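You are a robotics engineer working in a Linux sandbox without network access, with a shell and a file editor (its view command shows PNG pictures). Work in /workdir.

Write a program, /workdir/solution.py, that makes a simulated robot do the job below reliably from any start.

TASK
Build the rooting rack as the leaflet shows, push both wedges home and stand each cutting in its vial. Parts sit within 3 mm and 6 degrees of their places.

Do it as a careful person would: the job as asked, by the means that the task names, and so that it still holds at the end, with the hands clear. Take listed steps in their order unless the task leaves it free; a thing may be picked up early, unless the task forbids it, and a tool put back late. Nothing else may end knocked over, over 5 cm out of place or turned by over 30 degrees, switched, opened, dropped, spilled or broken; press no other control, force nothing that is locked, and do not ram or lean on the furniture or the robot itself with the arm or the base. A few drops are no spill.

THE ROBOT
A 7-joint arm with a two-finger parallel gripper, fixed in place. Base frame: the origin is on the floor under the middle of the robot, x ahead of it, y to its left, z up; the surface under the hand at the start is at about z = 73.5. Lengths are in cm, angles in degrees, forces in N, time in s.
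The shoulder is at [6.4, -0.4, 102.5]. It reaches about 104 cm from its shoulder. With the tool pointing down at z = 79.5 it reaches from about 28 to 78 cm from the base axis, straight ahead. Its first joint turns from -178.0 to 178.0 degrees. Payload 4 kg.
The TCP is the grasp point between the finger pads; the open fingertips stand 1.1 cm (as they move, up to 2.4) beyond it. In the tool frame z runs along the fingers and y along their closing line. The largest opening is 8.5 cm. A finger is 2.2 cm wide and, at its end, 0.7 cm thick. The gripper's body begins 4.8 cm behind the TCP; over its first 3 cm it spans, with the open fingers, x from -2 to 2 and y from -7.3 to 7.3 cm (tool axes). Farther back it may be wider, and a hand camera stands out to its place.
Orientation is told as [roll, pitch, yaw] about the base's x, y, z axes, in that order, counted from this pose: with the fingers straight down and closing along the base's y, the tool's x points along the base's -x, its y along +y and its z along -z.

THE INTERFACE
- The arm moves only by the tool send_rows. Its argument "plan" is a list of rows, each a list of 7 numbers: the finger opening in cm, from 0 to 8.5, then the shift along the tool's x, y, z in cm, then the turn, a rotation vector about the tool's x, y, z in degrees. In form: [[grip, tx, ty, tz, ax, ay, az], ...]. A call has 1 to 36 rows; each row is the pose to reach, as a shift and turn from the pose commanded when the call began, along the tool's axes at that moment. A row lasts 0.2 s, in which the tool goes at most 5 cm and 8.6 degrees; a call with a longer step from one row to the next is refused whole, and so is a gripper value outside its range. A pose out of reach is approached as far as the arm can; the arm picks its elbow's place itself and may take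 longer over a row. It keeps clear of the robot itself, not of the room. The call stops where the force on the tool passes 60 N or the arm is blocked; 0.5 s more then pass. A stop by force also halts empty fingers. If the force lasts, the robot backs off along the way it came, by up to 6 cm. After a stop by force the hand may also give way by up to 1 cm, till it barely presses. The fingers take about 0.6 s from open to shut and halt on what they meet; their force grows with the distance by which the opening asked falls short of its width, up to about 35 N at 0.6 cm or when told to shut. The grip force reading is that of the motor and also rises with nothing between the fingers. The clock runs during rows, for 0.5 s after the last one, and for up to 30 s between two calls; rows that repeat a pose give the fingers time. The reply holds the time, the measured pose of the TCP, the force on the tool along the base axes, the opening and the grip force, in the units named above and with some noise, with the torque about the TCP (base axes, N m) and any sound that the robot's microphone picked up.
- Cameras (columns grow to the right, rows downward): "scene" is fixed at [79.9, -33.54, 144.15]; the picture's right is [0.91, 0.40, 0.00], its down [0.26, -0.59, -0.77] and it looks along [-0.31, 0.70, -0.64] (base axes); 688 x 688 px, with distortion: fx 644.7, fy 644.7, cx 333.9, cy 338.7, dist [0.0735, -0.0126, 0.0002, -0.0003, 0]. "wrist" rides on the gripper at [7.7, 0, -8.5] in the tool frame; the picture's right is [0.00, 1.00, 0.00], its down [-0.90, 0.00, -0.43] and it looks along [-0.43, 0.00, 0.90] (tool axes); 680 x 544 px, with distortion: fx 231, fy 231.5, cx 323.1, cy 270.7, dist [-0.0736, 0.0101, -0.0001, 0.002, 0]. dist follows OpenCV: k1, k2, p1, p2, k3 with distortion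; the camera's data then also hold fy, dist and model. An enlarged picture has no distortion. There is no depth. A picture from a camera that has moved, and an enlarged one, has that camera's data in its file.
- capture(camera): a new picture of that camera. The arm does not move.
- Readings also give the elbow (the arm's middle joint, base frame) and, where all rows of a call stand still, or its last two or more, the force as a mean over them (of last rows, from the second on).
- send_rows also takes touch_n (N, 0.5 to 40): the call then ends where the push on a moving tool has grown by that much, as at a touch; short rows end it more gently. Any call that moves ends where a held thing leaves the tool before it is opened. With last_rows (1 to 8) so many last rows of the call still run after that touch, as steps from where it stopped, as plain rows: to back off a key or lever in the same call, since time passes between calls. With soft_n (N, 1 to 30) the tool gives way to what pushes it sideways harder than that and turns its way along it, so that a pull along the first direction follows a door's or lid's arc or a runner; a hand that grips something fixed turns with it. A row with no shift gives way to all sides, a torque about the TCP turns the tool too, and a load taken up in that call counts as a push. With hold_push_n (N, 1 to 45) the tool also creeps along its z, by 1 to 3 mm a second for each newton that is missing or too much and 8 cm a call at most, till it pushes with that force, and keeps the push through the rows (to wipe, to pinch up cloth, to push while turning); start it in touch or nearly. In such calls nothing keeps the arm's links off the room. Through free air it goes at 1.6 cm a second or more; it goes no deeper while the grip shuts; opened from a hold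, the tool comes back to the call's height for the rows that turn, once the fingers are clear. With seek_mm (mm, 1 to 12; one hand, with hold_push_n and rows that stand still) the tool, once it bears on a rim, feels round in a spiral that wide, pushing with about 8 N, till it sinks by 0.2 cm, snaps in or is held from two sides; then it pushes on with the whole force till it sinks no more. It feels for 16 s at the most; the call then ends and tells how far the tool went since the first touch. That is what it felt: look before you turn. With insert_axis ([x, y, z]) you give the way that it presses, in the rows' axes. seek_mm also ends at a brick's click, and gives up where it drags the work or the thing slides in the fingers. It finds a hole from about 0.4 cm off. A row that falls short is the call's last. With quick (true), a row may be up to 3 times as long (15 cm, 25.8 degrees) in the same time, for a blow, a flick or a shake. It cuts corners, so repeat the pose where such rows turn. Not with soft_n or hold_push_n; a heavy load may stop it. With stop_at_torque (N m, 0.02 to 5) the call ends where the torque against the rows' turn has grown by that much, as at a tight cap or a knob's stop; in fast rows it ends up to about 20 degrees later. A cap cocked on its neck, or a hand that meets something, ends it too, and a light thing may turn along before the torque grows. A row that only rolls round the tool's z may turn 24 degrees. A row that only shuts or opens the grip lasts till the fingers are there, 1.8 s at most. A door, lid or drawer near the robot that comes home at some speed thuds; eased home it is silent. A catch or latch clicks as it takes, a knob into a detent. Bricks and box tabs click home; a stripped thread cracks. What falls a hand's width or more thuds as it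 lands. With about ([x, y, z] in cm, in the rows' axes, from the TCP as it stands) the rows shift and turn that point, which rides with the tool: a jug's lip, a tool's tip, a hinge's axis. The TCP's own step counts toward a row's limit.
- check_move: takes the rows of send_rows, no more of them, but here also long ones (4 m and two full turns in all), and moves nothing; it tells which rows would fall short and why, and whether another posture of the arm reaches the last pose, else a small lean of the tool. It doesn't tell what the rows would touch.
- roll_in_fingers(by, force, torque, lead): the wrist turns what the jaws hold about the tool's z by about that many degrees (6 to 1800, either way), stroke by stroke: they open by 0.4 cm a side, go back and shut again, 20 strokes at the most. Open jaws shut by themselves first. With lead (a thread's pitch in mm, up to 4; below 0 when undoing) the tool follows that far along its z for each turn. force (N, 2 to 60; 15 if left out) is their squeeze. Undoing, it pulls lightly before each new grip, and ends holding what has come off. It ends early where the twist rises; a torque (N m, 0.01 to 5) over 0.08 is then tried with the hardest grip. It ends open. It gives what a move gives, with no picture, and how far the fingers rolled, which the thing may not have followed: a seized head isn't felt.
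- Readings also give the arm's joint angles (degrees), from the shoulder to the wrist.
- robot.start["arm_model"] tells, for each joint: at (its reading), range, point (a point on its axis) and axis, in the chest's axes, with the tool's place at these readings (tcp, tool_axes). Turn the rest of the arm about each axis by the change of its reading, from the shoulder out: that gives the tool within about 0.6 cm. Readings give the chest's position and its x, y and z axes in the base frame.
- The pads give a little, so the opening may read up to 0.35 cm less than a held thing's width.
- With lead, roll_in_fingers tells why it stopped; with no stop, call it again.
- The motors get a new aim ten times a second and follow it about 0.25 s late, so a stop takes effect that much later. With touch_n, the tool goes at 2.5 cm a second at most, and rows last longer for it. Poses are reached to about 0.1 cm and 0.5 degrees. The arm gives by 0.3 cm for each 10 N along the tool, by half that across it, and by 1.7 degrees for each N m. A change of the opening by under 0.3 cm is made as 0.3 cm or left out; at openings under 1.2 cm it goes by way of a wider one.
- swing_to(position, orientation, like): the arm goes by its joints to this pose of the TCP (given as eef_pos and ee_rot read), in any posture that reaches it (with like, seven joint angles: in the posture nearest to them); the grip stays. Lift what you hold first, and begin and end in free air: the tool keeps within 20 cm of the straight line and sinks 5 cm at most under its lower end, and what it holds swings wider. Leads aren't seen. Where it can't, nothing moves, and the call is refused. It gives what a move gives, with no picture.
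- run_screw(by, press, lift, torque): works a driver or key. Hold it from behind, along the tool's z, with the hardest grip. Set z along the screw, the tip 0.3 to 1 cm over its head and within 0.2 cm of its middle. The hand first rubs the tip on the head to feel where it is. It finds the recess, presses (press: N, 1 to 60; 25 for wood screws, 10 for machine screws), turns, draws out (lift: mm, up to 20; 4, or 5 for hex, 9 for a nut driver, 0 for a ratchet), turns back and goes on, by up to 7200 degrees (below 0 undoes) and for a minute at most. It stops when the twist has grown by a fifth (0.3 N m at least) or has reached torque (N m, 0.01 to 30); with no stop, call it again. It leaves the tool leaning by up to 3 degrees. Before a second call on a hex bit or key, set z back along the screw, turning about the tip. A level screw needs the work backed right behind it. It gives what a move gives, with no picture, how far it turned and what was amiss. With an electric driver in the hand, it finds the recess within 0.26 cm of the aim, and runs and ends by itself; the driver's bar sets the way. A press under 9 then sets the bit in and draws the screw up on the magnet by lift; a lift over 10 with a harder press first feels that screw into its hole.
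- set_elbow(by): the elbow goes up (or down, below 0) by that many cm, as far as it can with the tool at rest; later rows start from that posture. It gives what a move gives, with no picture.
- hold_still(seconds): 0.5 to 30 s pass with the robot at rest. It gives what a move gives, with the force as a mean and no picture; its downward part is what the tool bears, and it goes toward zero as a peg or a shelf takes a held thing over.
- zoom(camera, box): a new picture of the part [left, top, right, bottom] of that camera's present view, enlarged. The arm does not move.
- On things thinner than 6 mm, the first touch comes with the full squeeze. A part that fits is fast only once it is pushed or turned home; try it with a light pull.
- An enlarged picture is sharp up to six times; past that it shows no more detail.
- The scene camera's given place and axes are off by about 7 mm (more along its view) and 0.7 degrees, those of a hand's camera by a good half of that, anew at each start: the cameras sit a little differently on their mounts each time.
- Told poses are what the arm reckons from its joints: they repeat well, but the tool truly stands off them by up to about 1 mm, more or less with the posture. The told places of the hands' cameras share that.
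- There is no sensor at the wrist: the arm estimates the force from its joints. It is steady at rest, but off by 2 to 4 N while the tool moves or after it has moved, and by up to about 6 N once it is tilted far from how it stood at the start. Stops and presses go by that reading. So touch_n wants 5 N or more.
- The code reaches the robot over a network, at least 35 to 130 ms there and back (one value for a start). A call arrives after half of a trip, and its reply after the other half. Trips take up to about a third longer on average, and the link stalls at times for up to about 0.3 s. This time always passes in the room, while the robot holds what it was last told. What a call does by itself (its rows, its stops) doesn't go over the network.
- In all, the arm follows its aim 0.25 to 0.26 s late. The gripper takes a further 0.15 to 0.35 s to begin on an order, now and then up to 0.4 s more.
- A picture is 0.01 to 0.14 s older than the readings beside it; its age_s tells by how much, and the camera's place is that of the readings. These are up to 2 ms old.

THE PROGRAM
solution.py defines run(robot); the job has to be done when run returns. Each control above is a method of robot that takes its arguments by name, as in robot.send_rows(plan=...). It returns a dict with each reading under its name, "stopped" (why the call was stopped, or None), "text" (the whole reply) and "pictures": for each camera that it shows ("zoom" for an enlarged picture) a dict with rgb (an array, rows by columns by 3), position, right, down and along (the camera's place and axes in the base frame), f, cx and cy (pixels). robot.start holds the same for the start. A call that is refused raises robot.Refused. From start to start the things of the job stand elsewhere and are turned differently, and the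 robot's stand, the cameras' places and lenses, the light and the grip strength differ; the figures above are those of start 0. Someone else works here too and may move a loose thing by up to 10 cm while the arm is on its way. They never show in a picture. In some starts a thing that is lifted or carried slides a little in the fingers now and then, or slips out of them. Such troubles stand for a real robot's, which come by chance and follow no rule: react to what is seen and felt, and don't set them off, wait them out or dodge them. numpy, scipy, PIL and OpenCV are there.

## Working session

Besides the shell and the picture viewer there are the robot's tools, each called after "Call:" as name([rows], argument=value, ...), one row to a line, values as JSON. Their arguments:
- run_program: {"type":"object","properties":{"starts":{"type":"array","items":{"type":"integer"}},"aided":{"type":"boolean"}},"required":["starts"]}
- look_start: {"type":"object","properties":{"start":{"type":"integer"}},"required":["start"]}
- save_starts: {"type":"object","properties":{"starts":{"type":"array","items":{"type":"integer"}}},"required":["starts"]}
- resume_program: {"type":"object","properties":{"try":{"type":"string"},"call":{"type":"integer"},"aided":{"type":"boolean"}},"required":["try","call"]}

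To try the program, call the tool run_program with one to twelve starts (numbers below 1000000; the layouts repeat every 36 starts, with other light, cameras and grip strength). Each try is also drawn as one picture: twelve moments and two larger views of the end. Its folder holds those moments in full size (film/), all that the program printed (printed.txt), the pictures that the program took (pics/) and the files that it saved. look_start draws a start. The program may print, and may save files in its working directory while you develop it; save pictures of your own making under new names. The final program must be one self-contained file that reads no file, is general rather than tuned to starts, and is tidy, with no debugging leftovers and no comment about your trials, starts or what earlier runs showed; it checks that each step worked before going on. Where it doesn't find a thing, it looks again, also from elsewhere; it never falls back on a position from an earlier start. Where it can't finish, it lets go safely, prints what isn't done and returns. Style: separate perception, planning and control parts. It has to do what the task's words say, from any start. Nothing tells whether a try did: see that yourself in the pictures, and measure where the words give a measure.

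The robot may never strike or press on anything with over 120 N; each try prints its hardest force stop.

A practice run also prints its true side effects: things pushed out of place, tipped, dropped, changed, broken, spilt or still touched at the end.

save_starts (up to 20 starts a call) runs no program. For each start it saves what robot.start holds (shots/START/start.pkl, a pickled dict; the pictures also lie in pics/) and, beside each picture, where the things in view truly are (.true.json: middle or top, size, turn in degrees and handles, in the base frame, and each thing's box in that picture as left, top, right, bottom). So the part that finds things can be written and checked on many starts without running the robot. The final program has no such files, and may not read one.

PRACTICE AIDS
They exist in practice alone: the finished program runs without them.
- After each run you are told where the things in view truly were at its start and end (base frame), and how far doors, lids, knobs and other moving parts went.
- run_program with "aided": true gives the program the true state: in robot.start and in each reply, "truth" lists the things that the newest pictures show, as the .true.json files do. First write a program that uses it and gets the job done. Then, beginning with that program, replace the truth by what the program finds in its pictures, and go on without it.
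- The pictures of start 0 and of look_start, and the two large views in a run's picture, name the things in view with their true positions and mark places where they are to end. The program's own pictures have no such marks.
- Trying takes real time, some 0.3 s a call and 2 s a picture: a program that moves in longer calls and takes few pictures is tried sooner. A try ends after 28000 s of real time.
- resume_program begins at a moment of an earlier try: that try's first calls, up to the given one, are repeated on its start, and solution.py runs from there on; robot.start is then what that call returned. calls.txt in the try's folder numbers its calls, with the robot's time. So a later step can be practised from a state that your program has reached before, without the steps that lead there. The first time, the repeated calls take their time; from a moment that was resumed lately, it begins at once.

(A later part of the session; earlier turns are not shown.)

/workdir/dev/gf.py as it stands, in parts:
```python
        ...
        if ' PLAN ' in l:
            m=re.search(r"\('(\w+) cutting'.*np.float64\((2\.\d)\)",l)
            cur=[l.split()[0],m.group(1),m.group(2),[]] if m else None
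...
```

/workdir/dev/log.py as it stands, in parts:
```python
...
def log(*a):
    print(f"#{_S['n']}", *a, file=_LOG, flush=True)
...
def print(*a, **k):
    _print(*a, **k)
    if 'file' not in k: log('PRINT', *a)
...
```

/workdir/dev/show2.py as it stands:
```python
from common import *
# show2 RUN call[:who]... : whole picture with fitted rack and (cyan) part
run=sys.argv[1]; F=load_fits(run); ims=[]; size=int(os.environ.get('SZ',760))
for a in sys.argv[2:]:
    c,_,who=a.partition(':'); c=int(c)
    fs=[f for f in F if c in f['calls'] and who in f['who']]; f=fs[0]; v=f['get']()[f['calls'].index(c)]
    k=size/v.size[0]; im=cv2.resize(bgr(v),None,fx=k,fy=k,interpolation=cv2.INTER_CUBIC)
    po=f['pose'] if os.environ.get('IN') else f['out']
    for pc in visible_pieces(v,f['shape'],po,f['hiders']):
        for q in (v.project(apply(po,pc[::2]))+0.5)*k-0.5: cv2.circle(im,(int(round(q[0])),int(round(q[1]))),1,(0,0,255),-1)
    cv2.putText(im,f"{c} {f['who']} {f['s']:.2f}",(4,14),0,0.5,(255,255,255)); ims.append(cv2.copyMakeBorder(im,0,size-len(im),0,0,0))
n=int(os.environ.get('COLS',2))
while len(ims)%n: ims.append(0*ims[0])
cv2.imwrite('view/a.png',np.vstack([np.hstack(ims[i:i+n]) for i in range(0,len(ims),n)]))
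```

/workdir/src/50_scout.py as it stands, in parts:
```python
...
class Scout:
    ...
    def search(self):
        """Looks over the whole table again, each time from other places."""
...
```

```bash
cd /workdir; dev/lg 029_start42 618 670 | grep "fit\|PRINT\|PLAN"; dev/lg 029_start2 479 545
```

```text
#618 PLAN red cutting ('red cutting', ([ 40. , -13.49, 1.55]), '>', ([ 3.2, 0. , 11.8]), True, (2.9), 36, 60, (4.9))
#623 fit confirm CUTTING [622, 623] [ 0.2 -0.08 -0.17 0. -0.53 1.69] s0.66 at [ 39.9 -13.69 1.38]
#623 fit confirm CUTTING [622, 623] [ 0.22 -0.08 -0.13 0. -1.58 1.73] s0.64 at [ 39.9 -13.7 1.4]
#626 fit confirm CUTTING [625, 626] [ 0.01 -0.03 -0.19 -0. 1.24 0.2 ] s0.73 at [ 39.87 -13.7 1.19]
#626 fit confirm CUTTING [625, 626] [ 0. -0.07 -0.21 -0. 1.16 -0.5 ] s0.71 at [ 39.83 -13.69 1.18]
#626 PRINT red cutting: no room for the fingers at the red cutting
#627 PLAN red cutting ('red cutting', ([ 39.87, -13.7 , 1.19]), '>', ([ 3.2, 0. , 11.8]), True, (2.9), 17, 80, (10.0))
#632 fit confirm CUTTING [631, 632] [ 0.11 -0. -0.26 -0. 2.02 -0.02] s0.74 at [ 39.87 -13.8 0.96]
#632 fit confirm CUTTING [631, 632] [ 0.11 -0. -0.26 -0. 1.98 -0.01] s0.73 at [ 39.87 -13.8 0.96]
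#632 PRINT red cutting: no room for the fingers at the red cutting
#633 PLAN red cutting ('red cutting', ([ 39.87, -13.8 , 0.96]), '>', ([ 40. , -13.49, 1.55]), False, (2.9), 1, 4, (0.6))
#638 fit confirm CUTTING [637, 638] [-0.46 -0.04 -0.1 0. 2.68 -0.29] s0.70 at [ 39.81 -13.35 0.9 ]
#638 fit confirm CUTTING [637, 638] [-0.53 -0.04 -0.23 -0. -0.65 -0.17] s0.74 at [ 39.81 -13.27 0.72]
#641 fit confirm CUTTING [640, 641] [ 0.02 -0. 0.42 -0. -4.79 0.33] s0.63 at [ 39.81 -13.36 1.26]
#641 fit confirm CUTTING [640, 641] [ 0.01 0. 0.41 0. -4.78 0.35] s0.63 at [ 39.81 -13.36 1.26]
#655 PLAN red cutting ('red cutting', ([ 40. , -13.49, 1.55]), '>', ([ 3.2, 0. , 11.8]), True, (2.9), 36, 60, (4.9))
#660 fit confirm CUTTING [659, 660] [ 0.35 0.02 -0.14 0. -1.62 0.09] s0.69 at [ 40.02 -13.84 1.39]
#660 fit confirm CUTTING [659, 660] [ 0.43 0.02 -0.09 -0. -8.25 -0.01] s0.73 at [ 40.02 -13.91 1.36]
#663 fit confirm CUTTING [662, 663] [ 0.02 -0.03 -0.22 0. 2.09 -0.18] s0.75 at [ 40. -13.85 1.2 ]
#663 fit confirm CUTTING [662, 663] [ 0.02 -0.03 -0.22 -0. 2.07 -0.2 ] s0.75 at [ 40. -13.85 1.2 ]
#663 PRINT red cutting: no room for the fingers at the red cutting
#664 PLAN red cutting ('red cutting', ([ 40. , -13.85, 1.2 ]), '>', ([ 3.2, 0. , 11.8]), True, (2.9), 26, 70, (7.1))
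#668 fit confirm CUTTING [667, 668] [ 0.02 0.01 -0.31 0. 2.02 -0.04] s0.73 at [ 40.01 -13.88 0.91]
#668 fit confirm CUTTING [667, 668] [ 0.03 0. -0.34 0. 2.05 -0.1 ] s0.74 at [ 40. -13.88 0.88]
#668 PRINT red cutting: no room for the fingers at the red cutting
#669 PLAN red cutting ('red cutting', ([ 40.01, -13.88, 0.91]), '>', ([ 40. , -13.49, 1.55]), False, (2.9), 2, 4, (0.8))
#479 send_ n1 t624 [ 9.65 0.01 14.76] F [-0.6 -0.6 0.2] g 4.0 0.1 
#479 PLAN nudge purple cutting [27.05 11.12 0.5 ] [-5.12 1.38 0. ]
#480 send_ n1 t630 [ 9.65 0.01 14.77] F [-0.6 -0.7 0.1] g 0.0 29.8 
#481 swing n0 t634 [29.19 8.98 17.23] F [-0.4 -1.6 -1. ] g 0.0 29.9 
#482 send_ n1 t634 [29.22 8.97 15.15] F [-0.8 0.8 -0.1] g 0.0 30.0 
#484 fit confirm CUTTING [483, 484] [-0.04 0.04 0.08 0. -0.63 0.07] s0.65 at [27.09 11.16 0.57]
#484 fit confirm CUTTING [483, 484] [-0.04 0.04 0.09 0. -0.65 0.07] s0.65 at [27.09 11.16 0.57]
#485 send_ n5 {'touch_n': 8.0} t639 [29.26 8.97 5.76] F [-0.4 -1.8 0.4] g 0.0 30.1 
#487 fit confirm CUTTING [486, 487] [ 0. -0.01 0.01 0. -1.05 0.04] s0.62 at [27.08 11.15 0.57]
#487 fit confirm CUTTING [486, 487] [ 0.01 -0.01 -0. 0. -1.03 0.01] s0.60 at [27.08 11.15 0.56]
#488 send_ n2 {'touch_n': 8.0} t641 [29.28 9.02 3.28] F [-0.4 -1.2 0.3] g 0.0 30.1 
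#489 send_ n18 {'touch_n': 6} t646 [24.65 10.32 3.41] F [ 1.1 -0.4 2.9] g 0.0 30.2 stopped in row 18: the force on the tool changed by as much as was ask
#490 send_ n1 t646 [24.93 10.15 3.27] F [ 0.6 -0.4 0.2] g 0.0 29.9 
#491 send_ n4 t648 [24.98 10.26 15.12] F [ 0.4 0.1 -0.5] g 0.0 29.8 
#492 send_ n1 t650 [24.92 10.28 15.15] F [-0.1 0.1 0.1] g 8.52 0.0 
#493 swing n0 t655 [21.92 -8.64 21.99] F [ 0.6 1.3 -0.3] g 8.52 0.0 
#495 swing n0 t658 [-6.12 -8.7 23.04] F [ 1.3 -1.5 -0.1] g 8.52 0.2 
#497 swing n0 t661 [-37.15 -6.67 22.01] F [ 1.3 -1.2 -0.2] g 8.52 0.1 
#499 swing n0 t666 [-28.05 -5.69 22. ] F [-0.1 -0.8 0.7] g 8.52 0.1 
#501 swing n0 t669 [ 1.91 -5.66 22.03] F [-0.8 -0.5 -0.5] g 8.52 0.1 
#503 swing n0 t672 [32.92 -5.69 19.99] F [-1.1 -0.3 0.7] g 8.52 0.0 
#505 swing n0 t677 [39.9 -6.73 20.01] F [-0.6 -0.8 1.2] g 8.52 0.1 
#507 send_ n17 t681 [ 9.83 -8.7 23.07] F [ 0.6 -1.1 0.8] g 8.52 0.0 
#509 swing n0 t684 [-20.15 -6.64 22.02] F [ 0.3 -0.6 0.5] g 8.52 0.1 
#510 found purple cutting (([23.15, 12.7 , 0.48]), ([-0.03, -1. , 0.05])) 0.52
#510 fit near CUTTING [494, 496, 498, 500] [ 0.25 0.09 -0.49 -3.18 -2.06 0. ] s0.35 at [22.59 12.84 0.56]
#510 PLAN purple cutting ('purple cutting', ([23.15, 12.7 , 0.48]), '>', ([-9.6, 0. , 11.8]), True, (2.9), 27, 60, (4.3))
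#511 send_ n1 t690 [-20.14 -6.64 22.05] F [0.3 0.6 0.2] g 4.15 0.1 
#512 swing n0 t698 [23.06 10.46 15.01] F [-1.1 -1.2 -0.4] g 4.15 0.0 
#514 fit confirm CUTTING [513, 514] [-0.01 0. 0.11 -0. -0.82 -0.37] s0.58 at [23.16 12.71 0.58]
#514 fit confirm CUTTING [513, 514] [-0.01 0. 0.11 0. -0.91 -0.34] s0.59 at [23.16 12.71 0.58]
#515 send_ n6 {'touch_n': 8.0} t703 [23.14 10.53 4.91] F [-0.4 -1. 0.9] g 4.15 0.0 
#517 fit confirm CUTTING [516, 517] [-0.02 0.03 0. -0. 0.81 0.21] s0.55 at [23.18 12.73 0.59]
#517 fit confirm CUTTING [516, 517] [-0.02 0.03 0. -0. 0.82 0.21] s0.55 at [23.18 12.73 0.59]
#518 send_ n2 {'touch_n': 8.0} t705 [23.14 10.53 2.42] F [-1.6 -1.9 0.5] g 4.15 0.0 
#519 send_ n1 t708 [23.15 10.47 2.4 ] F [ 0.1 -1.8 0.1] g 2.04 9.0 stopped in row 1: the held thing left the tool; the commanded pose is 
#519 PRINT purple cutting: the arm was stopped in row 1: the held thing left the tool; the commanded pose is now the measured one
#520 send_ n5 t710 [23.21 10.52 13.98] F [-0.7 -0.8 -1.3] g 1.92 0.0 stopped in row 5: the held thing left the tool; the commanded pose is 
#520 PLAN purple cutting ('purple cutting', ([23.18, 12.73, 0.59]), '>', ([-9.6, 0. , 11.8]), True, (2.9), 27, 60, (4.5))
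#521 send_ n1 t711 [23.22 10.52 14. ] F [-0.8 -0.9 -1.3] g 4.12 0.0 
#522 send_ n1 t712 [23.29 10.41 15.96] F [ 0.4 -0.6 0. ] g 4.12 0.1 
#523 swing n0 t722 [23.15 10.55 15. ] F [ 0.6 -0.8 -0.8] g 4.12 0.0 
#525 fit confirm CUTTING [524, 525] [ -0.18 -0.82 0.04 -0. -14.68 4.6 ] s0.19 at [22.32 12.91 0.47]
#525 fit confirm CUTTING [524, 525] [-0.43 -1.47 0.07 -0. -7.82 0.41] s0.37 at [21.72 13.2 0.57]
#525 PRINT purple cutting: the purple cutting lies otherwise than it seemed
#526 send_ n1 t723 [23.15 10.55 15.02] F [ 0.6 -0.8 -0.9] g 4.12 0.1 
#526 PLAN purple cutting ('purple cutting', ([21.72, 13.2 , 0.57]), '>', ([-9.6, 0. , 11.8]), True, (2.9), 20, 60, (5.0))
#527 send_ n1 t725 [23.15 10.55 15.01] F [ 0.8 -0.9 -0.8] g 4.12 0.1 
#528 send_ n5 t727 [21.65 11.26 15. ] F [ 0.4 -0.4 -0.5] g 4.12 0.0 
#530 fit confirm CUTTING [529, 530] [-0.11 -0.22 0.03 -0. -0.58 -4.4 ] s0.35 at [21.55 13.31 0.6 ]
#530 fit confirm CUTTING [529, 530] [-0.15 -0.23 -0.08 -0. -1.57 -4.2 ] s0.35 at [21.54 13.35 0.47]
#531 send_ n5 {'touch_n': 8.0} t732 [21.37 11.41 5.2 ] F [ 0.8 -0.8 0.3] g 4.12 0.0 
#533 fit confirm CUTTING [532, 533] [-0.07 -0.08 0.01 0. -2.02 -0.05] s0.13 at [21.48 13.38 0.59]
#533 fit confirm CUTTING [532, 533] [-0.42 -1.24 -0.04 0. -5.22 9.86] s0.22 at [20.26 13.85 0.5 ]
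#533 PRINT purple cutting: the purple cutting is not where it was
#534 send_ n4 t733 [21.38 11.32 14.97] F [ 0. -0.1 -0.3] g 4.12 0.0 
#535 send_ n1 t735 [21.38 11.33 15. ] F [-0.1 -0.1 0.2] g 8.52 0.1 
#536 swing n0 t739 [-25.03 -9.49 23. ] F [1.2 0.1 0.2] g 8.52 0.0 
#538 swing n0 t742 [ 5.05 -11.41 24.03] F [-1.8 -0.6 0.9] g 8.52 0.1 
#540 send_ n12 t745 [35.06 -9.41 20.98] F [-0.1 -0.1 1.1] g 8.52 0.0 
#542 swing n0 t750 [28.04 -8.47 21.01] F [ 0.4 -0.4 0.3] g 8.52 0.0 
#544 swing n0 t753 [-3.07 -8.45 23.01] F [ 1.5 -0.8 0.3] g 8.52 0.1 
```

```bash
cd /workdir; SZ=440 COLS=3 dev/py dev/show2.py 029_start2 487 517 525 529 533 532 && cp view/a.png view/b.png; SZ=440 COLS=3 dev/py dev/show2.py 029_start42 623 626 632 638 641 668
```

```text
(no output)
```

View /workdir/view/a.png

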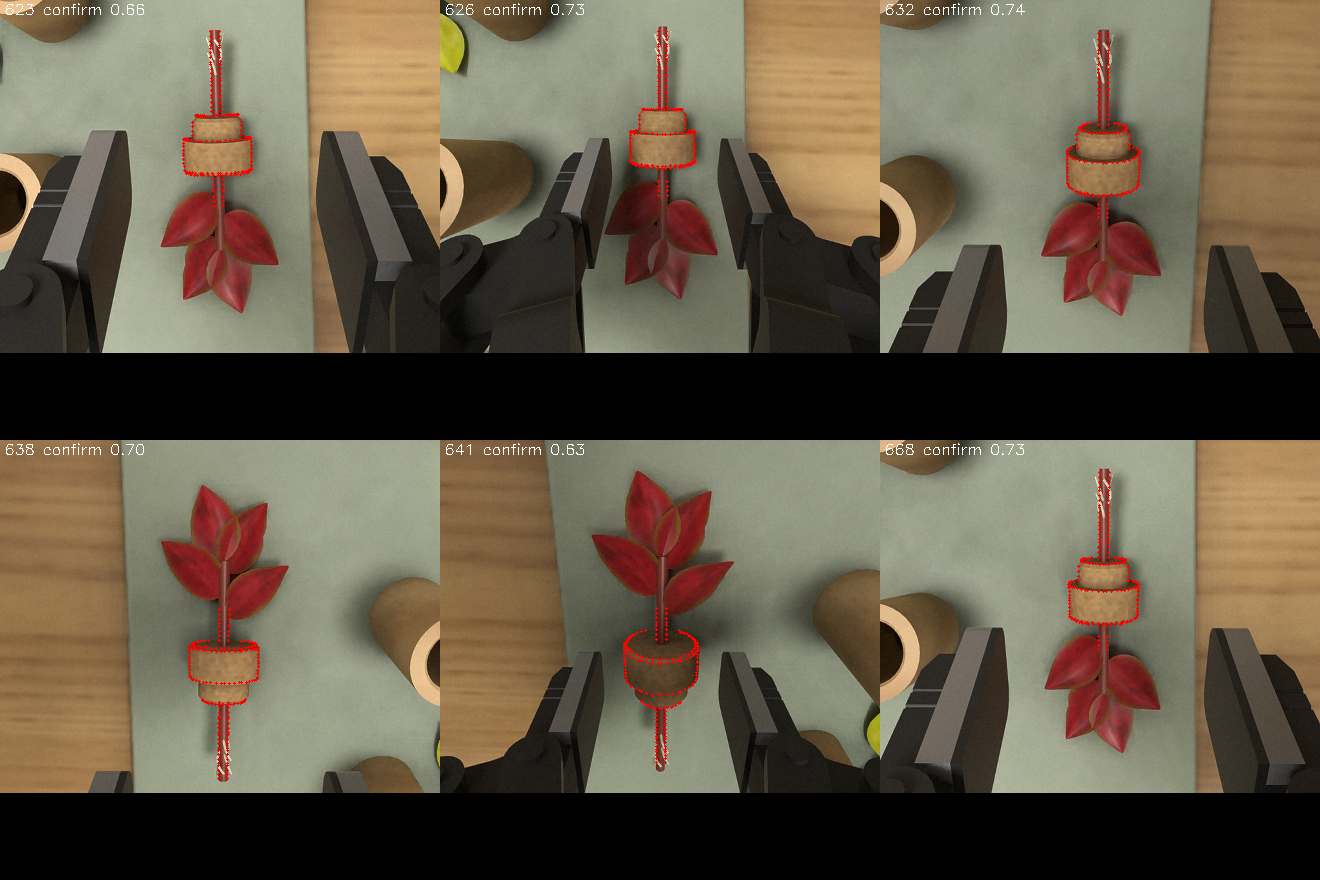

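View /workdir/view/b.png

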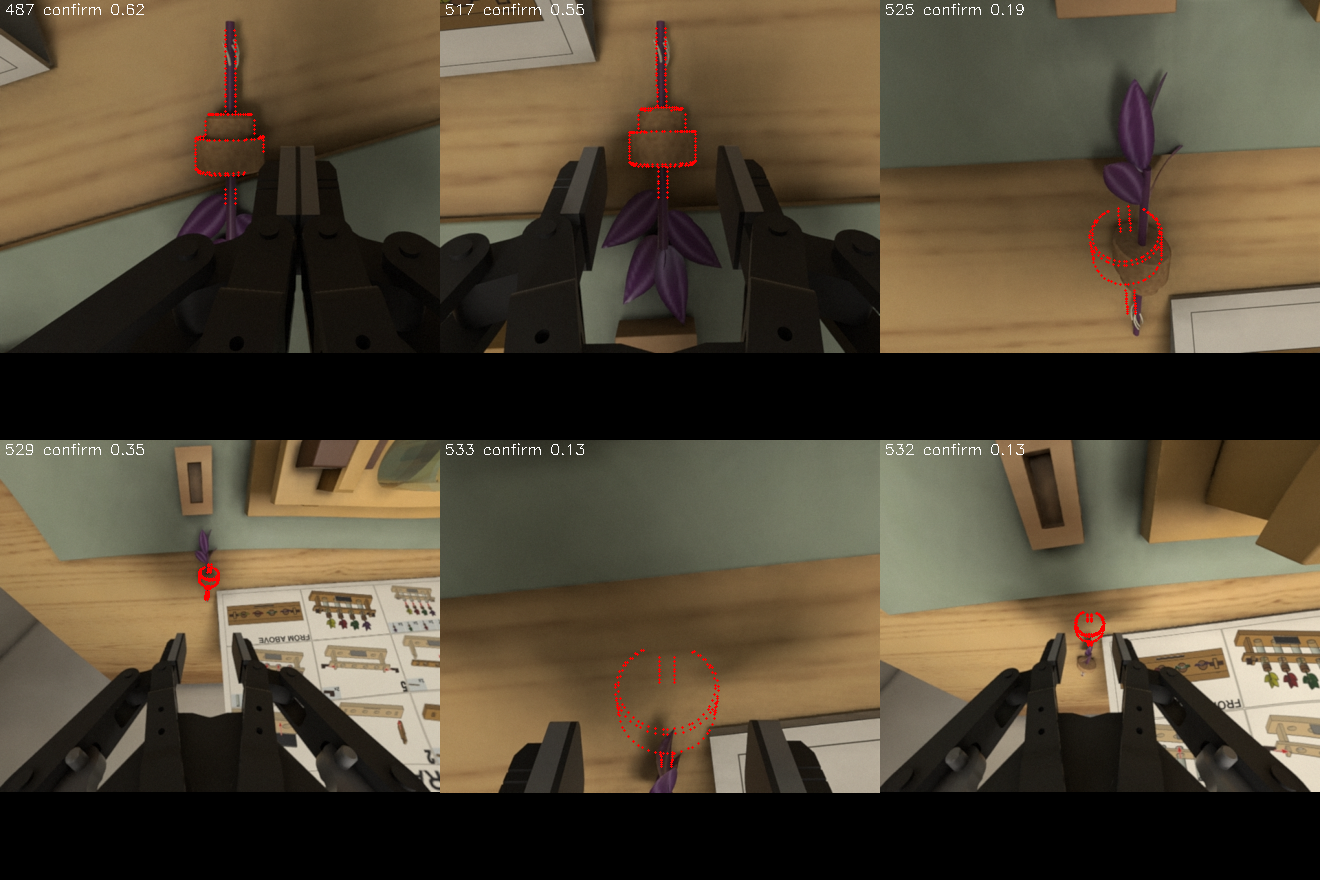

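```bash
cd /workdir; grep -n "PRINT\|PLAN\|SEATED" runs/029_start0/log.txt | sed 's/np.float64//g; s/array//g; s/  */ /g' | cut -c1-170 | head -40
```

```text
26:#25 PLAN left cheek ('cheek', ([-22.5 , 1.5 , 1.36]), '>', ([-13.8, 0. , 2. ]), True, (1.2), 10, 10, (0.1))
72:#58 SEATED left cheek [0.03 0.14]
76:#59 PLAN right cheek ('cheek', ([22.5 , 1.5 , 1.36]), '>', ([13.8, 0. , 2. ]), True, (1.2), 10, 10, (0.1))
119:#93 SEATED right cheek [0.05 0.14]
123:#94 PLAN slate ('vial', ([-33.37, -0.64, 0. ]), '>', ([-40., -18., 0.]), False, (2.8), 10, 10, (0.2))
149:#114 PLAN slate ('slate', ([-33.5, 2.5, 0.4]), '>', ([ 0. , -3.5, 0.8]), True, (0.5), 20, 20, (0.8))
196:#149 SEATED slate [0.01 0.13]
200:#150 PLAN top rail ('top rail', ([ 0. , -17.5, 1.2]), '>', ([0., 0., 8.]), True, (5.0), 0, 0, (1.2))
250:#190 SEATED top rail [0.06 0.11]
254:#191 PLAN left wedge ('wedge', ([-17.51, -8.63, 0. ]), '>', ([-15.7, 0. , 9. ]), True, (1.2), 0, 0, (0.1))
299:#225 SEATED left wedge [1.71 0.01]
317:#237 SEATED left wedge [0.01 0.04]
319:#237 PLAN right wedge ('wedge', ([-25.65, -12.17, 0. ]), '>', ([15.7, 0. , 9. ]), True, (1.2), 10, 10, (1.4))
356:#267 PRINT right wedge: the wedge has slid in the fingers
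361:#270 PRINT right wedge: it slipped out of the fingers
392:#292 PLAN right wedge None
393:#292 PRINT right wedge: no wedge is to be had
419:#312 PLAN right wedge None
420:#312 PRINT right wedge: no wedge is to be had
446:#332 PLAN right wedge None
447:#332 PRINT right wedge: no wedge is to be had
471:#352 PLAN right wedge None
472:#352 PRINT right wedge: no wedge is to be had
496:#372 PLAN right wedge None
497:#372 PRINT right wedge: no wedge is to be had
521:#392 PLAN right wedge None
522:#392 PRINT right wedge: no wedge is to be had
546:#412 PLAN right wedge None
547:#412 PRINT right wedge: no wedge is to be had
571:#432 PLAN nudge wedge [ -2.31 -12.55 1.93] [-2.86 4.46 0. ]
580:#439 PRINT right wedge: the wedge is not where it was
604:#459 PLAN nudge wedge [ -2.38 -12.61 1.83] [-2.95 4.4 0. ]
613:#466 PRINT right wedge: the wedge is not where it was
637:#486 PLAN nudge wedge [ -2.22 -12.56 1.62] [-2.41 4.72 0. ]
642:#490 PRINT right wedge: the wedge is not where it was
666:#510 PLAN nudge wedge [ -2.66 -12.71 1.49] [-2.78 4.51 0. ]
675:#517 PRINT right wedge: the wedge is not where it was
699:#537 PLAN nudge wedge [ -2.25 -12.42 1.32] [-3.01 4.36 0. ]
708:#544 PRINT right wedge: the wedge lies otherwise than it seemed
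711:#545 PLAN right wedge ('wedge', ([ -0.66, -12.3 , 1.32]), '>', ([ 14.52, -19.36, 0.6 ]), False, (2.0), 9, 30, (6.1))
```

```bash
cd /workdir; dev/lg 029_start0 237 292 all
```

```text
#237 fit follow_rack rack [234, 235, 237] [0.01 0.05 0. 0. 0. 0.06] s0.62 at [0.01 0.06 0. ]
#237 fit follow_rack rack [234, 235, 237] [0.01 0.05 0. 0. 0. 0.05] s0.62 at [0.01 0.06 0. ]
#237 fit at_rack rack [234] [ 0.02 -0.03 0. -0. -0. 0. ] s0.74 at [ 0.02 0.03 -0.01]
#237 fit at_rack rack [235] [ 0.02 -0.03 -0. -0. 0. 0. ] s0.38 at [ 0.02 0.03 -0.01]
#237 fit at_rack rack [237] [ 0.04 -0.04 -0. 0. -0. 0. ] s0.62 at [-0.01 0.05 0.04]
#237 fit check_seated WEDGE [234, 235, 237] [ 0. -0. 0. 0.01 0.02 0.03] s0.51 at [-14. -0. 9.]
#237 fit check_seated WEDGE [234, 235, 237] [ 0. -0. 0. -0.03 0.24 0.08] s0.51 at [-14. -0. 9.]
#237 share bears_out wedge 0.91
#237 SEATED left wedge [0.01 0.04]
#237 STEP right wedge real 398
#237 PLAN right wedge ('wedge', ([-25.65, -12.17, 0. ]), '>', ([15.7, 0. , 9. ]), True, (1.2), 10, 10, (1.4))
#238 send_ n1 t279 [-14.7 0.02 14.75] F [ 0.4 -0.1 1.1] g 2.4 0.1 
#239 swing n0 t285 [-26.99 -12.38 15.07] F [-0.7 -1.6 -0.5] g 2.4 0.0 
#241 fit confirm WEDGE [240, 241] [-0.03 0.02 0. 0. 0. -0.4 ] s0.57 at [-25.69 -12.17 0. ]
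#241 fit confirm WEDGE [240, 241] [-0.03 0.02 0. 0. 0. -0.4 ] s0.57 at [-25.68 -12.17 0. ]
#241 share bears_out wedge 0.99
#241 share review vial 0.48
#241 share review vial 0.87
#241 share review vial 0.81
#242 send_ n5 {'touch_n': 8.0} t289 [-27.06 -12.4 5.69] F [-2. 0.7 1.7] g 2.4 0.0 
#244 fit confirm WEDGE [243, 244] [0.01 0.02 0. 0. 0. 0.04] s0.55 at [-25.68 -12.15 0. ]
#244 fit confirm WEDGE [243, 244] [ 0.1 -1.16 0. 0. 0. -0.75] s0.36 at [-25.4 -13.32 0. ]
#244 share bears_out wedge 1.0
#245 send_ n2 {'touch_n': 8.0} t291 [-27.12 -12.35 3.22] F [-1.3 0.4 1.4] g 2.4 0.1 
#246 send_ n1 t292 [-27.03 -12.41 3.17] F [-0.9 0.8 0.8] g 1.2 31.2 
#247 send_ n3 t294 [-27.08 -12.34 4.71] F [-1.6 0.1 -0.4] g 1.2 31.5 
#248 send_ n4 t295 [-27.02 -12.38 15.74] F [-1. -0.6 -1. ] g 1.2 31.6 
#249 send_ n2 t296 [-26.94 -12.39 19.73] F [-0.1 -0.1 -0.2] g 1.2 31.4 
#250 swing n0 t305 [18.06 -0.05 15.73] F [-0.9 1.1 -0.6] g 1.2 30.9 
#254 held WEDGE [251, 252, 254] [-0.01 0.02 -0.01 -0. 0.07 -0.01] s0.63 at [16.64 -0.07 12.54]
#255 send_ n2 {'touch_n': 8.0} t307 [18.83 0.07 12.44] F [-0.7 -1.1 0.5] g 1.2 31.7 
#259 fit follow_rack rack [256, 257, 259] [ 0.03 -0.08 0. 0. 0. -0.05] s0.68 at [-0.03 0.09 0. ]
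#259 fit follow_rack rack [256, 257, 259] [ 0.03 -0.08 0. 0. 0. -0.05] s0.68 at [-0.03 0.09 0. ]
#259 fit at_rack rack [256] [-0.01 0.01 0. 0. -0. -0. ] s0.76 at [-0.01 0.01 0.01]
#259 fit at_rack rack [257] [-0.01 0.02 -0. -0. -0. -0. ] s0.59 at [-0.02 0.01 0.01]
#259 fit at_rack rack [259] [ 0.06 -0.04 0. 0. -0. 0. ] s0.69 at [-0. 0.06 0.04]
#259 held WEDGE [256, 257, 259] [ 0.03 0.02 0.03 -0. 0.05 -0.01] s0.42 at [17.45 0.03 9.23]
#260 send_ n2 t309 [18.22 0.04 12.43] F [-0.1 -0.6 0.7] g 1.2 31.1 
#261 send_ n28 {'touch_n': 6} t315 [17.12 0.07 12.24] F [ 0.4 -1.9 -0.4] g 1.2 31.6 
#265 fit follow_rack rack [262, 263, 265] [ 0.11 -0.1 0. 0. 0. 0.02] s0.70 at [-0.11 0.1 -0. ]
#265 fit follow_rack rack [262, 263, 265] [ 0.11 -0.1 0. 0. 0. 0.02] s0.70 at [-0.11 0.1 -0. ]
#265 fit at_rack rack [262] [ 0.01 0.08 0. -0. 0. 0. ] s0.93 at [-0.07 -0.01 0.04]
#265 fit at_rack rack [263] [ 0.06 0.09 0. -0. 0. 0. ] s0.78 at [-0.08 -0.06 0.05]
#265 fit at_rack rack [265] [ 0.04 -0.09 0. 0. -0. 0. ] s0.66 at [-0.03 0.06 0.07]
#265 held WEDGE [262, 263, 265] [-0.51 -0.02 0.19 0. 46.98 -0. ] s0.48 at [17.21 0.06 8.2 ]
#266 send_ n2 t319 [17.12 0.06 12.43] F [-0.8 -1.7 -1. ] g 1.2 31.5 
#267 send_ n7 t321 [19.02 0.03 12.4 ] F [-3.3 -1. -1.5] g 1.2 31.3 
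#267 PRINT right wedge: the wedge has slid in the fingers
#268 send_ n2 t322 [19.06 0.05 18.21] F [-1.9 -0.5 -1.5] g 1.2 31.3 
#268 STEP right wedge real 458
#269 send_ n6 t324 [ 15.03 -18.47 26.73] F [-2.4 4. -3.5] g 1.68 34.2 
#270 swing n0 t327 [-13.4 -18.64 15.53] F [-2. 0.6 -0.1] g 0.2 0.1 the held thing left the tool; the commanded pose is now the measured o heard: thud, thud, thud, thud
#270 PRINT right wedge: it slipped out of the fingers
#271 send_ n1 t328 [-13.4 -18.64 15.52] F [-2. 0.6 -0.1] g 2.4 0.1 heard: thud
#272 send_ n4 t329 [-11.82 -17.72 17.9 ] F [-0.4 0.7 -0.9] g 2.4 0.1 
#273 send_ n1 t330 [-11.85 -17.75 17.88] F [-0.4 0.7 -0.9] g 2.4 0.0 
#273 STEP right wedge real 471
#274 send_ n1 t331 [-11.85 -17.75 17.88] F [-0.4 0.8 -0.9] g 8.52 0.0 
#275 swing n0 t335 [-24.21 -6.96 23.04] F [0.1 0.1 0.3] g 8.52 0.2 
#277 swing n0 t338 [ 5.8 -8.97 24.01] F [-2.3 0.2 0.9] g 8.52 0.1 
#279 send_ n17 t342 [35.63 -7.17 20.86] F [-1.2 -0.4 1. ] g 8.52 0.1 
#281 swing n0 t347 [28.83 -5.99 20.99] F [ 0.8 -0.8 0.4] g 8.52 0.1 
#283 swing n0 t349 [-2.25 -5.94 23.03] F [0.4 0.6 0.2] g 8.52 0.0 
#285 swing n0 t352 [-32.26 -5.89 22.95] F [ 0.8 -1. 0.4] g 8.52 0.2 
#287 swing n0 t357 [-40.86 -7.42 22.79] F [ 0.6 0.5 -1.1] g 8.52 0.1 
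#289 send_ n16 t361 [-10.2 -9.02 24.02] F [-0.6 -0.7 0.5] g 8.52 0.1 
#291 swing n0 t363 [17.82 -8.96 22.98] F [-1.6 -0.5 -1.7] g 8.52 0.1 
#292 share review vial 0.92
#292 share review vial 0.74
#292 share review vial 1.0
#292 share review vial 0.88
#292 share review purple cutting 0.75
#292 share review green cutting 0.0
#292 share review red cutting 0.54
#292 share review yellow cutting 0.68
#292 found green cutting (([ -2.97, -14.04, 1.62]), ([ 0.91, -0.39, -0.14])) 0.61
#292 fit near CUTTING [276, 278, 280, 282] [-0.3 0.07 0.22 -3.3 3.26 -0. ] s0.26 at [-2.99 -8.79 1.64]
#292 share near green cutting 0.0
#292 found wedge (([-19.35, -23.85, -0.3 ]), ([-0., -1., 0.])) 0.23
#292 fit near WEDGE [276, 278, 280, 282] [ 0.61 -1.19 -0.04 -0.44 0.13 -4.96] s0.17 at [-24.89 -13.23 -0.04]
#292 share near wedge 0.0
#292 fit near WEDGE [276, 278, 280, 282] [ 0.11 0.35 0.16 -1.25 2.94 -1.98] s0.11 at [15.59 -0.35 9.16]
#292 share near wedge 0.0
#292 PLAN right wedge None
#292 PRINT right wedge: no wedge is to be had
```

```bash
cd /workdir; IN=1 SZ=440 COLS=3 dev/py dev/show2.py 029_start0 262:in_hand 263:in_hand 265:in_hand && cp view/a.png view/b.png; SZ=440 COLS=3 dev/py dev/show2.py 029_start0 262:in_hand 263:in_hand 265:in_hand; python3 -c "
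import cv2,numpy as np
cv2.imwrite('view/a.png',np.vstack([cv2.imread('view/b.png'),cv2.imread('view/a.png')]))"
```

```text
(no output)
```

View /workdir/view/a.png

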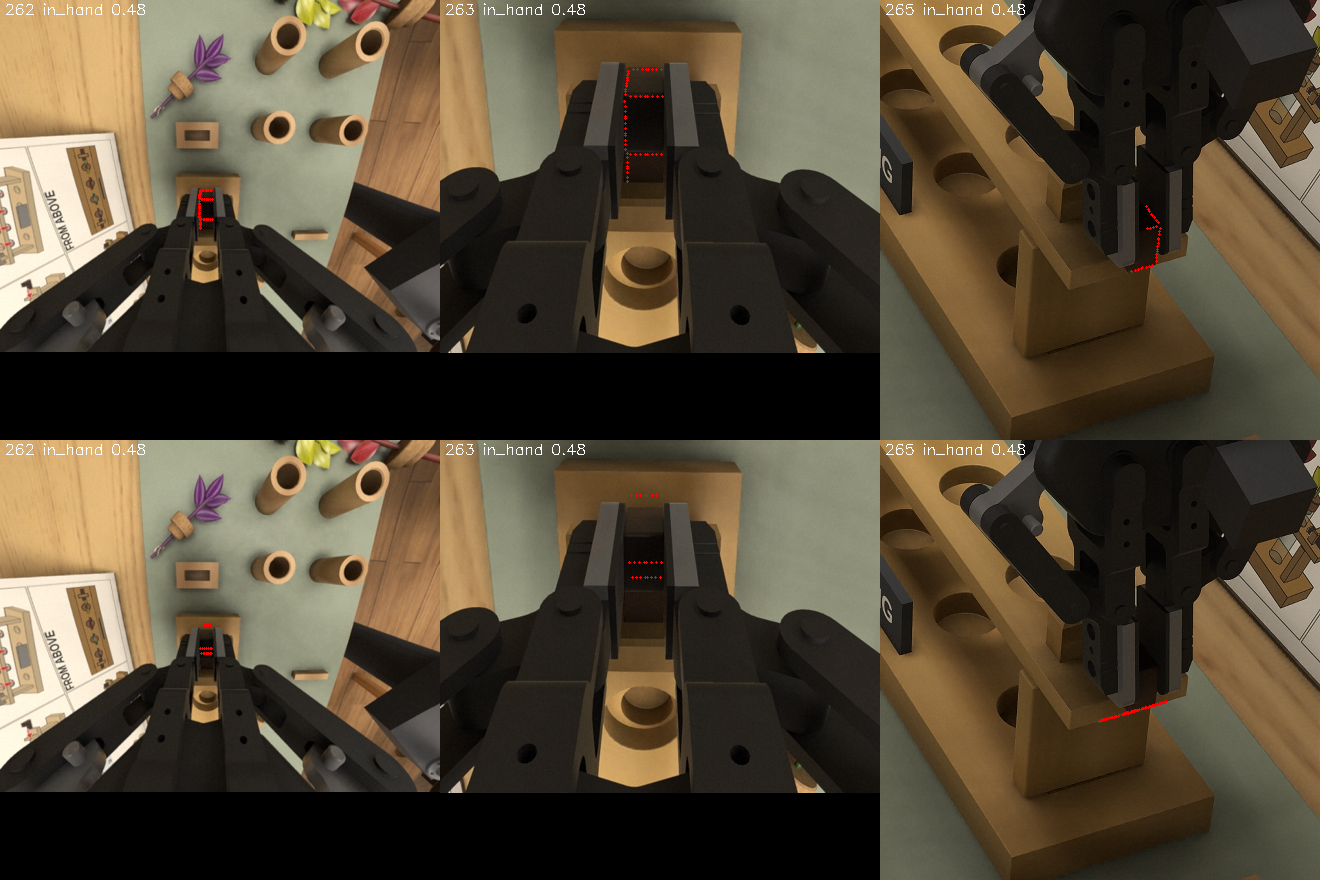

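```bash
cd /workdir; cat > dev/hs.py <<'E'
import re,sys,glob,numpy as np
for f in sorted(glob.glob('runs/0[2-9]*/log.txt')):
    if f.split('/')[1]<sys.argv[1]: continue
    for l in open(f):
        m=re.search(r"(held|fit in_hand) (\w+) \[.*?\] \[(.*?)\] s(\S+) at",l)
        if m:
            v=np.array(m.group(3).split(),float)
            if np.abs(v[:3]).max()>0.35 or np.abs(v[3:]).max()>3 or float(m.group(4))<0.33: print(f.split('/')[1],l.split()[0],m.group(2),v,m.group(4))
E
python3 dev/hs.py 023
```

```text
023_start1 #234 RAIL [-0.12 -0.04  0.36 -0.   -0.71 -0.02] 0.40
023_start1 #306 RAIL [-0.03  0.01 -0.04 -0.01 -0.84 -0.02] 0.18
023_start1 #306 RAIL [-0.22  0.06  0.02  0.02  6.01  0.11] 0.60
023_start1 #314 RAIL [-0.02 -0.02 -0.01  0.03  0.37  0.04] 0.15
023_start1 #314 RAIL [-0.12 -0.04 -0.02 -0.02  5.82 -0.02] 0.58
023_start1 #322 RAIL [-0.18 -0.   -0.    0.02  0.34  0.03] 0.16
023_start1 #322 RAIL [-0.33 -0.02 -0.01  0.08  5.76  0.13] 0.64
023_start1 #330 RAIL [-0.02  0.01  0.04  0.01  0.81  0.01] 0.17
023_start1 #330 RAIL [ 1.600e-01 -1.000e-02  6.000e-02  3.000e-02  1.292e+01  1.000e-02] 0.50
023_start1 #339 RAIL [ 0.01 -0.01  0.01  0.    0.01 -0.  ] 0.08
023_start1 #339 RAIL [-0.34  0.01 -0.11 -0.   -5.53 -0.02] 0.41
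023_start1 #384 RAIL [ 0.1   0.    0.28  0.09  5.57 -0.03] 0.48
023_start1 #408 RAIL [ 0.16 -0.01  0.34  0.04  5.13 -0.04] 0.52
023_start1 #416 RAIL [ 0.01  0.01  0.09 -0.02  4.28 -0.03] 0.50
023_start1 #464 RAIL [ 0.12 -0.    0.42  0.01  5.06 -0.05] 0.57
023_start1 #520 RAIL [ 0.12  0.01  0.18  0.01  5.26 -0.05] 0.57
023_start1 #528 RAIL [ 0.02 -0.    0.   -0.   -0.08 -0.  ] 0.21
023_start1 #528 RAIL [-0.21  0.02 -0.49 -0.01 -5.15 -0.02] 0.69
023_start1 #537 RAIL [-0.    0.02  0.41  0.06 -0.21  0.03] 0.72
023_start1 #558 RAIL [ 0.04 -0.01  0.27  0.02  5.13  0.01] 0.69
023_start19 #42 CHEEK [ 0.39  0.17 -0.54 -0.06 -0.02  0.14] 0.49
023_start19 #53 CHEEK [-0.21  0.    0.41  0.05 -0.04 -0.01] 0.62
023_start19 #168 RAIL [-0.02  0.11  0.04 -0.02 -0.22  0.08] 0.25
023_start19 #168 RAIL [ 0.03  0.12 -0.02 -0.02 -3.53  0.2 ] 0.48
023_start19 #176 RAIL [ 0.01 -0.08  0.03  0.02 -0.33 -0.1 ] 0.26
023_start19 #176 RAIL [ 0.23 -0.11 -0.22  0.05 -5.34 -0.22] 0.48
023_start19 #313 WEDGE [-0.02 -0.   -0.02  0.   -0.07  0.  ] 0.25
023_start19 #313 WEDGE [ 0.26  0.02 -0.38 -0.02 -1.16 -0.01] 0.40
023_start19 #319 WEDGE [-0.01  0.01 -0.01 -0.   -0.02  0.  ] 0.28
023_start19 #325 WEDGE [ 0.   -0.    0.    0.    0.02  0.  ] 0.32
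023_start19 #331 WEDGE [ 0.    0.03  0.01 -0.01  0.03 -0.  ] 0.30
023_start19 #337 WEDGE [ 0.01 -0.01  0.    0.    0.03  0.01] 0.27
023_start19 #343 WEDGE [-0.02  0.03 -0.01 -0.01 -0.08 -0.  ] 0.24
023_start19 #343 WEDGE [-0.17  0.03  0.34 -0.02 -1.17  0.01] 0.31
023_start19 #349 WEDGE [-0.01  0.   -0.   -0.   -0.05  0.  ] 0.27
023_start19 #355 WEDGE [-0.    0.02 -0.   -0.01 -0.    0.  ] 0.31
023_start19 #361 WEDGE [ 0.01 -0.03  0.    0.01  0.03  0.  ] 0.31
023_start19 #373 WEDGE [-0.01  0.01 -0.01 -0.   -0.03 -0.  ] 0.27
023_start19 #373 WEDGE [ 0.61 -0.01  0.11  0.01  4.28  0.01] 0.32
023_start19 #382 WEDGE [ 0.01 -0.02  0.01  0.01  0.05  0.  ] 0.21
023_start19 #382 WEDGE [-0.03  0.    0.07 -0.   -0.76  0.01] 0.23
023_start19 #410 WEDGE [ 0.    0.01 -0.   -0.   -0.01 -0.  ] 0.14
023_start19 #410 WEDGE [ 0.65 -0.02  0.55  0.02  5.58  0.02] 0.29
023_start19 #416 WEDGE [ 0.   -0.    0.01  0.    0.04 -0.  ] 0.15
023_start19 #416 WEDGE [-0.   -0.   -0.21 -0.    1.01 -0.  ] 0.22
023_start19 #422 WEDGE [-0.02  0.01 -0.02 -0.   -0.03  0.01] 0.22
023_start19 #422 WEDGE [ 0.2   0.01 -0.19 -0.    2.75  0.01] 0.30
023_start19 #428 WEDGE [ 0.03  0.01  0.02 -0.    0.03  0.  ] 0.20
023_start19 #434 WEDGE [-0.05  0.02 -0.03 -0.01 -0.12 -0.  ] 0.31
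023_start19 #440 WEDGE [-0.03 -0.02 -0.01  0.01 -0.03  0.  ] 0.29
023_start19 #440 WEDGE [-0.07 -0.    0.04  0.   -0.1   0.  ] 0.32
023_start19 #446 WEDGE [ 0.02  0.    0.02  0.   -0.01  0.  ] 0.23
023_start19 #446 WEDGE [-0.19 -0.    0.4   0.01 -1.22  0.01] 0.27
023_start19 #452 WEDGE [-0.    0.01 -0.02 -0.   -0.05  0.  ] 0.22
023_start19 #452 WEDGE [-0.26 -0.01  0.4   0.01 -1.14  0.  ] 0.26
023_start19 #458 WEDGE [ 0.    0.01 -0.   -0.    0.02 -0.  ] 0.21
023_start19 #458 WEDGE [-0.19 -0.    0.37  0.01 -1.02  0.  ] 0.25
023_start19 #464 WEDGE [ 0.01 -0.01  0.02  0.01  0.06  0.  ] 0.23
023_start19 #464 WEDGE [-0.06 -0.01  0.13  0.01  0.06  0.01] 0.31
023_start19 #470 WEDGE [-0.    0.02  0.   -0.01 -0.    0.  ] 0.26
023_start19 #470 WEDGE [-0.05  0.02  0.08 -0.02 -0.16  0.  ] 0.26
023_start19 #480 WEDGE [ 0.03  0.01  0.02 -0.    0.03  0.  ] 0.20
023_start19 #480 WEDGE [ 0.04  0.01  0.01 -0.   -0.41  0.01] 0.21
023_start6 #82 CHEEK [-0.01 -0.08  1.5   0.16  0.38 -0.03] 0.70
024_start1 #305 WEDGE [-0.03  0.   -0.   -0.    0.02 -0.  ] 0.30
024_start1 #311 WEDGE [ 0.04  0.    0.02 -0.    0.07  0.  ] 0.30
024_start1 #333 WEDGE [-0.01 -0.01 -0.01  0.   -0.03  0.  ] 0.28
024_start1 #333 WEDGE [ 0.29 -0.01 -0.02  0.01 -7.71  0.01] 0.47
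024_start1 #361 WEDGE [ 0.    0.   -0.   -0.    0.01 -0.  ] 0.05
024_start1 #361 WEDGE [-0.12  0.   -0.17 -0.   -1.78  0.  ] 0.24
024_start1 #367 WEDGE [ 0.   -0.    0.    0.    0.01  0.  ] 0.05
024_start1 #367 WEDGE [ 0.21  0.    0.09 -0.    0.75 -0.  ] 0.14
024_start1 #372 WEDGE [-0.01 -0.01 -0.    0.   -0.02  0.  ] 0.16
024_start1 #372 WEDGE [-0.42 -0.    0.4   0.   -0.58  0.  ] 0.32
024_start1 #378 WEDGE [-0.   -0.   -0.01  0.   -0.04  0.  ] 0.18
024_start1 #378 WEDGE [ 0.13 -0.    0.44  0.    0.82  0.  ] 0.36
024_start1 #383 WEDGE [ 0.02 -0.    0.01  0.    0.05  0.  ] 0.25
024_start1 #383 WEDGE [ 0.04 -0.    0.01  0.   -0.19  0.  ] 0.27
024_start1 #389 WEDGE [ 0.    0.    0.01 -0.    0.02 -0.  ] 0.17
024_start1 #389 WEDGE [ 0.75 -0.    0.77  0.    5.49  0.  ] 0.42
024_start1 #394 WEDGE [ 0.03  0.    0.   -0.    0.06 -0.  ] 0.18
024_start1 #394 WEDGE [-0.49  0.   -0.62 -0.   -1.02 -0.  ] 0.38
024_start1 #400 WEDGE [ 0.02  0.    0.   -0.    0.01 -0.  ] 0.12
024_start1 #400 WEDGE [ 0.43  0.01  0.36 -0.01  5.83 -0.01] 0.28
024_start1 #405 WEDGE [ 0.    0.    0.01 -0.   -0.01 -0.  ] 0.21
024_start1 #405 WEDGE [ 0.12 -0.   -0.2   0.   -3.08  0.  ] 0.26
024_start1 #411 WEDGE [-0. -0.  0.  0.  0.  0.] 0.05
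024_start1 #411 WEDGE [ 0.52 -0.    0.69  0.    4.34 -0.  ] 0.25
024_start1 #416 WEDGE [-0.01 -0.   -0.02  0.   -0.04 -0.  ] 0.20
024_start1 #416 WEDGE [ 0.1   0.   -0.32 -0.    1.56  0.  ] 0.23
024_start1 #422 WEDGE [-0.01  0.   -0.01 -0.   -0.02 -0.  ] 0.10
024_start1 #422 WEDGE [ 0.48 -0.    0.42  0.    7.78  0.  ] 0.29
024_start1 #427 WEDGE [ 0.01  0.    0.01 -0.    0.03  0.  ] 0.06
024_start1 #427 WEDGE [ 0.21 -0.    0.28  0.   -0.17 -0.  ] 0.16
024_start1 #433 WEDGE [-0.01 -0.01 -0.01  0.01 -0.02 -0.01] 0.13
024_start1 #433 WEDGE [-0.29 -0.01 -0.21  0.01  0.86 -0.  ] 0.27
024_start19 #81 CHEEK [-0.16 -0.01  0.37 -0.1   2.46 -0.03] 0.65
024_start19 #329 VIAL [-0.24 -0.04  0.36  0.03 -0.92  0.  ] 0.52
024_start19 #350 VIAL [-0.21  0.    0.46  0.01  0.66 -0.  ] 0.49
029_start0 #265 WEDGE [-5.100e-01 -2.000e-02  1.900e-01  0.000e+00  4.698e+01 -0.000e+00] 0.48
029_start2 #380 VIAL [ 0.41 -0.    0.4   0.09 -3.48  0.  ] 0.42
029_start20 #612 CUTTING [ 0.27 -0.04 -0.44  0.01  2.59  0.01] 0.78
029_start42 #543 CUTTING [ 0.13  0.01 -0.07 -0.    3.97 -0.  ] 0.59
029_start42 #721 CUTTING [ 0.52  0.05  0.01 -0.02  3.51 -0.01] 0.73
029_start42 #799 CUTTING [  0.31   0.04   0.35   0.02 -12.07  -0.03] 0.72
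029_start9 #277 WEDGE [ 0.04 -0.02  0.3   0.01 -4.38  0.01] 0.65
029_start9 #360 VIAL [-0.16 -0.01  0.68 -0.    0.49  0.  ] 0.54
029_start9 #400 VIAL [-0.29 -0.03  0.76 -0.01  1.    0.  ] 0.50
029_start9 #443 VIAL [-0.09  0.03 -0.01  0.01  3.06 -0.03] 0.59
029_start9 #526 VIAL [-0.44 -0.04  0.35  0.02  3.99  0.01] 0.51
029_start9 #795 CUTTING [ 0.39 -0.01 -0.17 -0.    3.26  0.  ] 0.67
```

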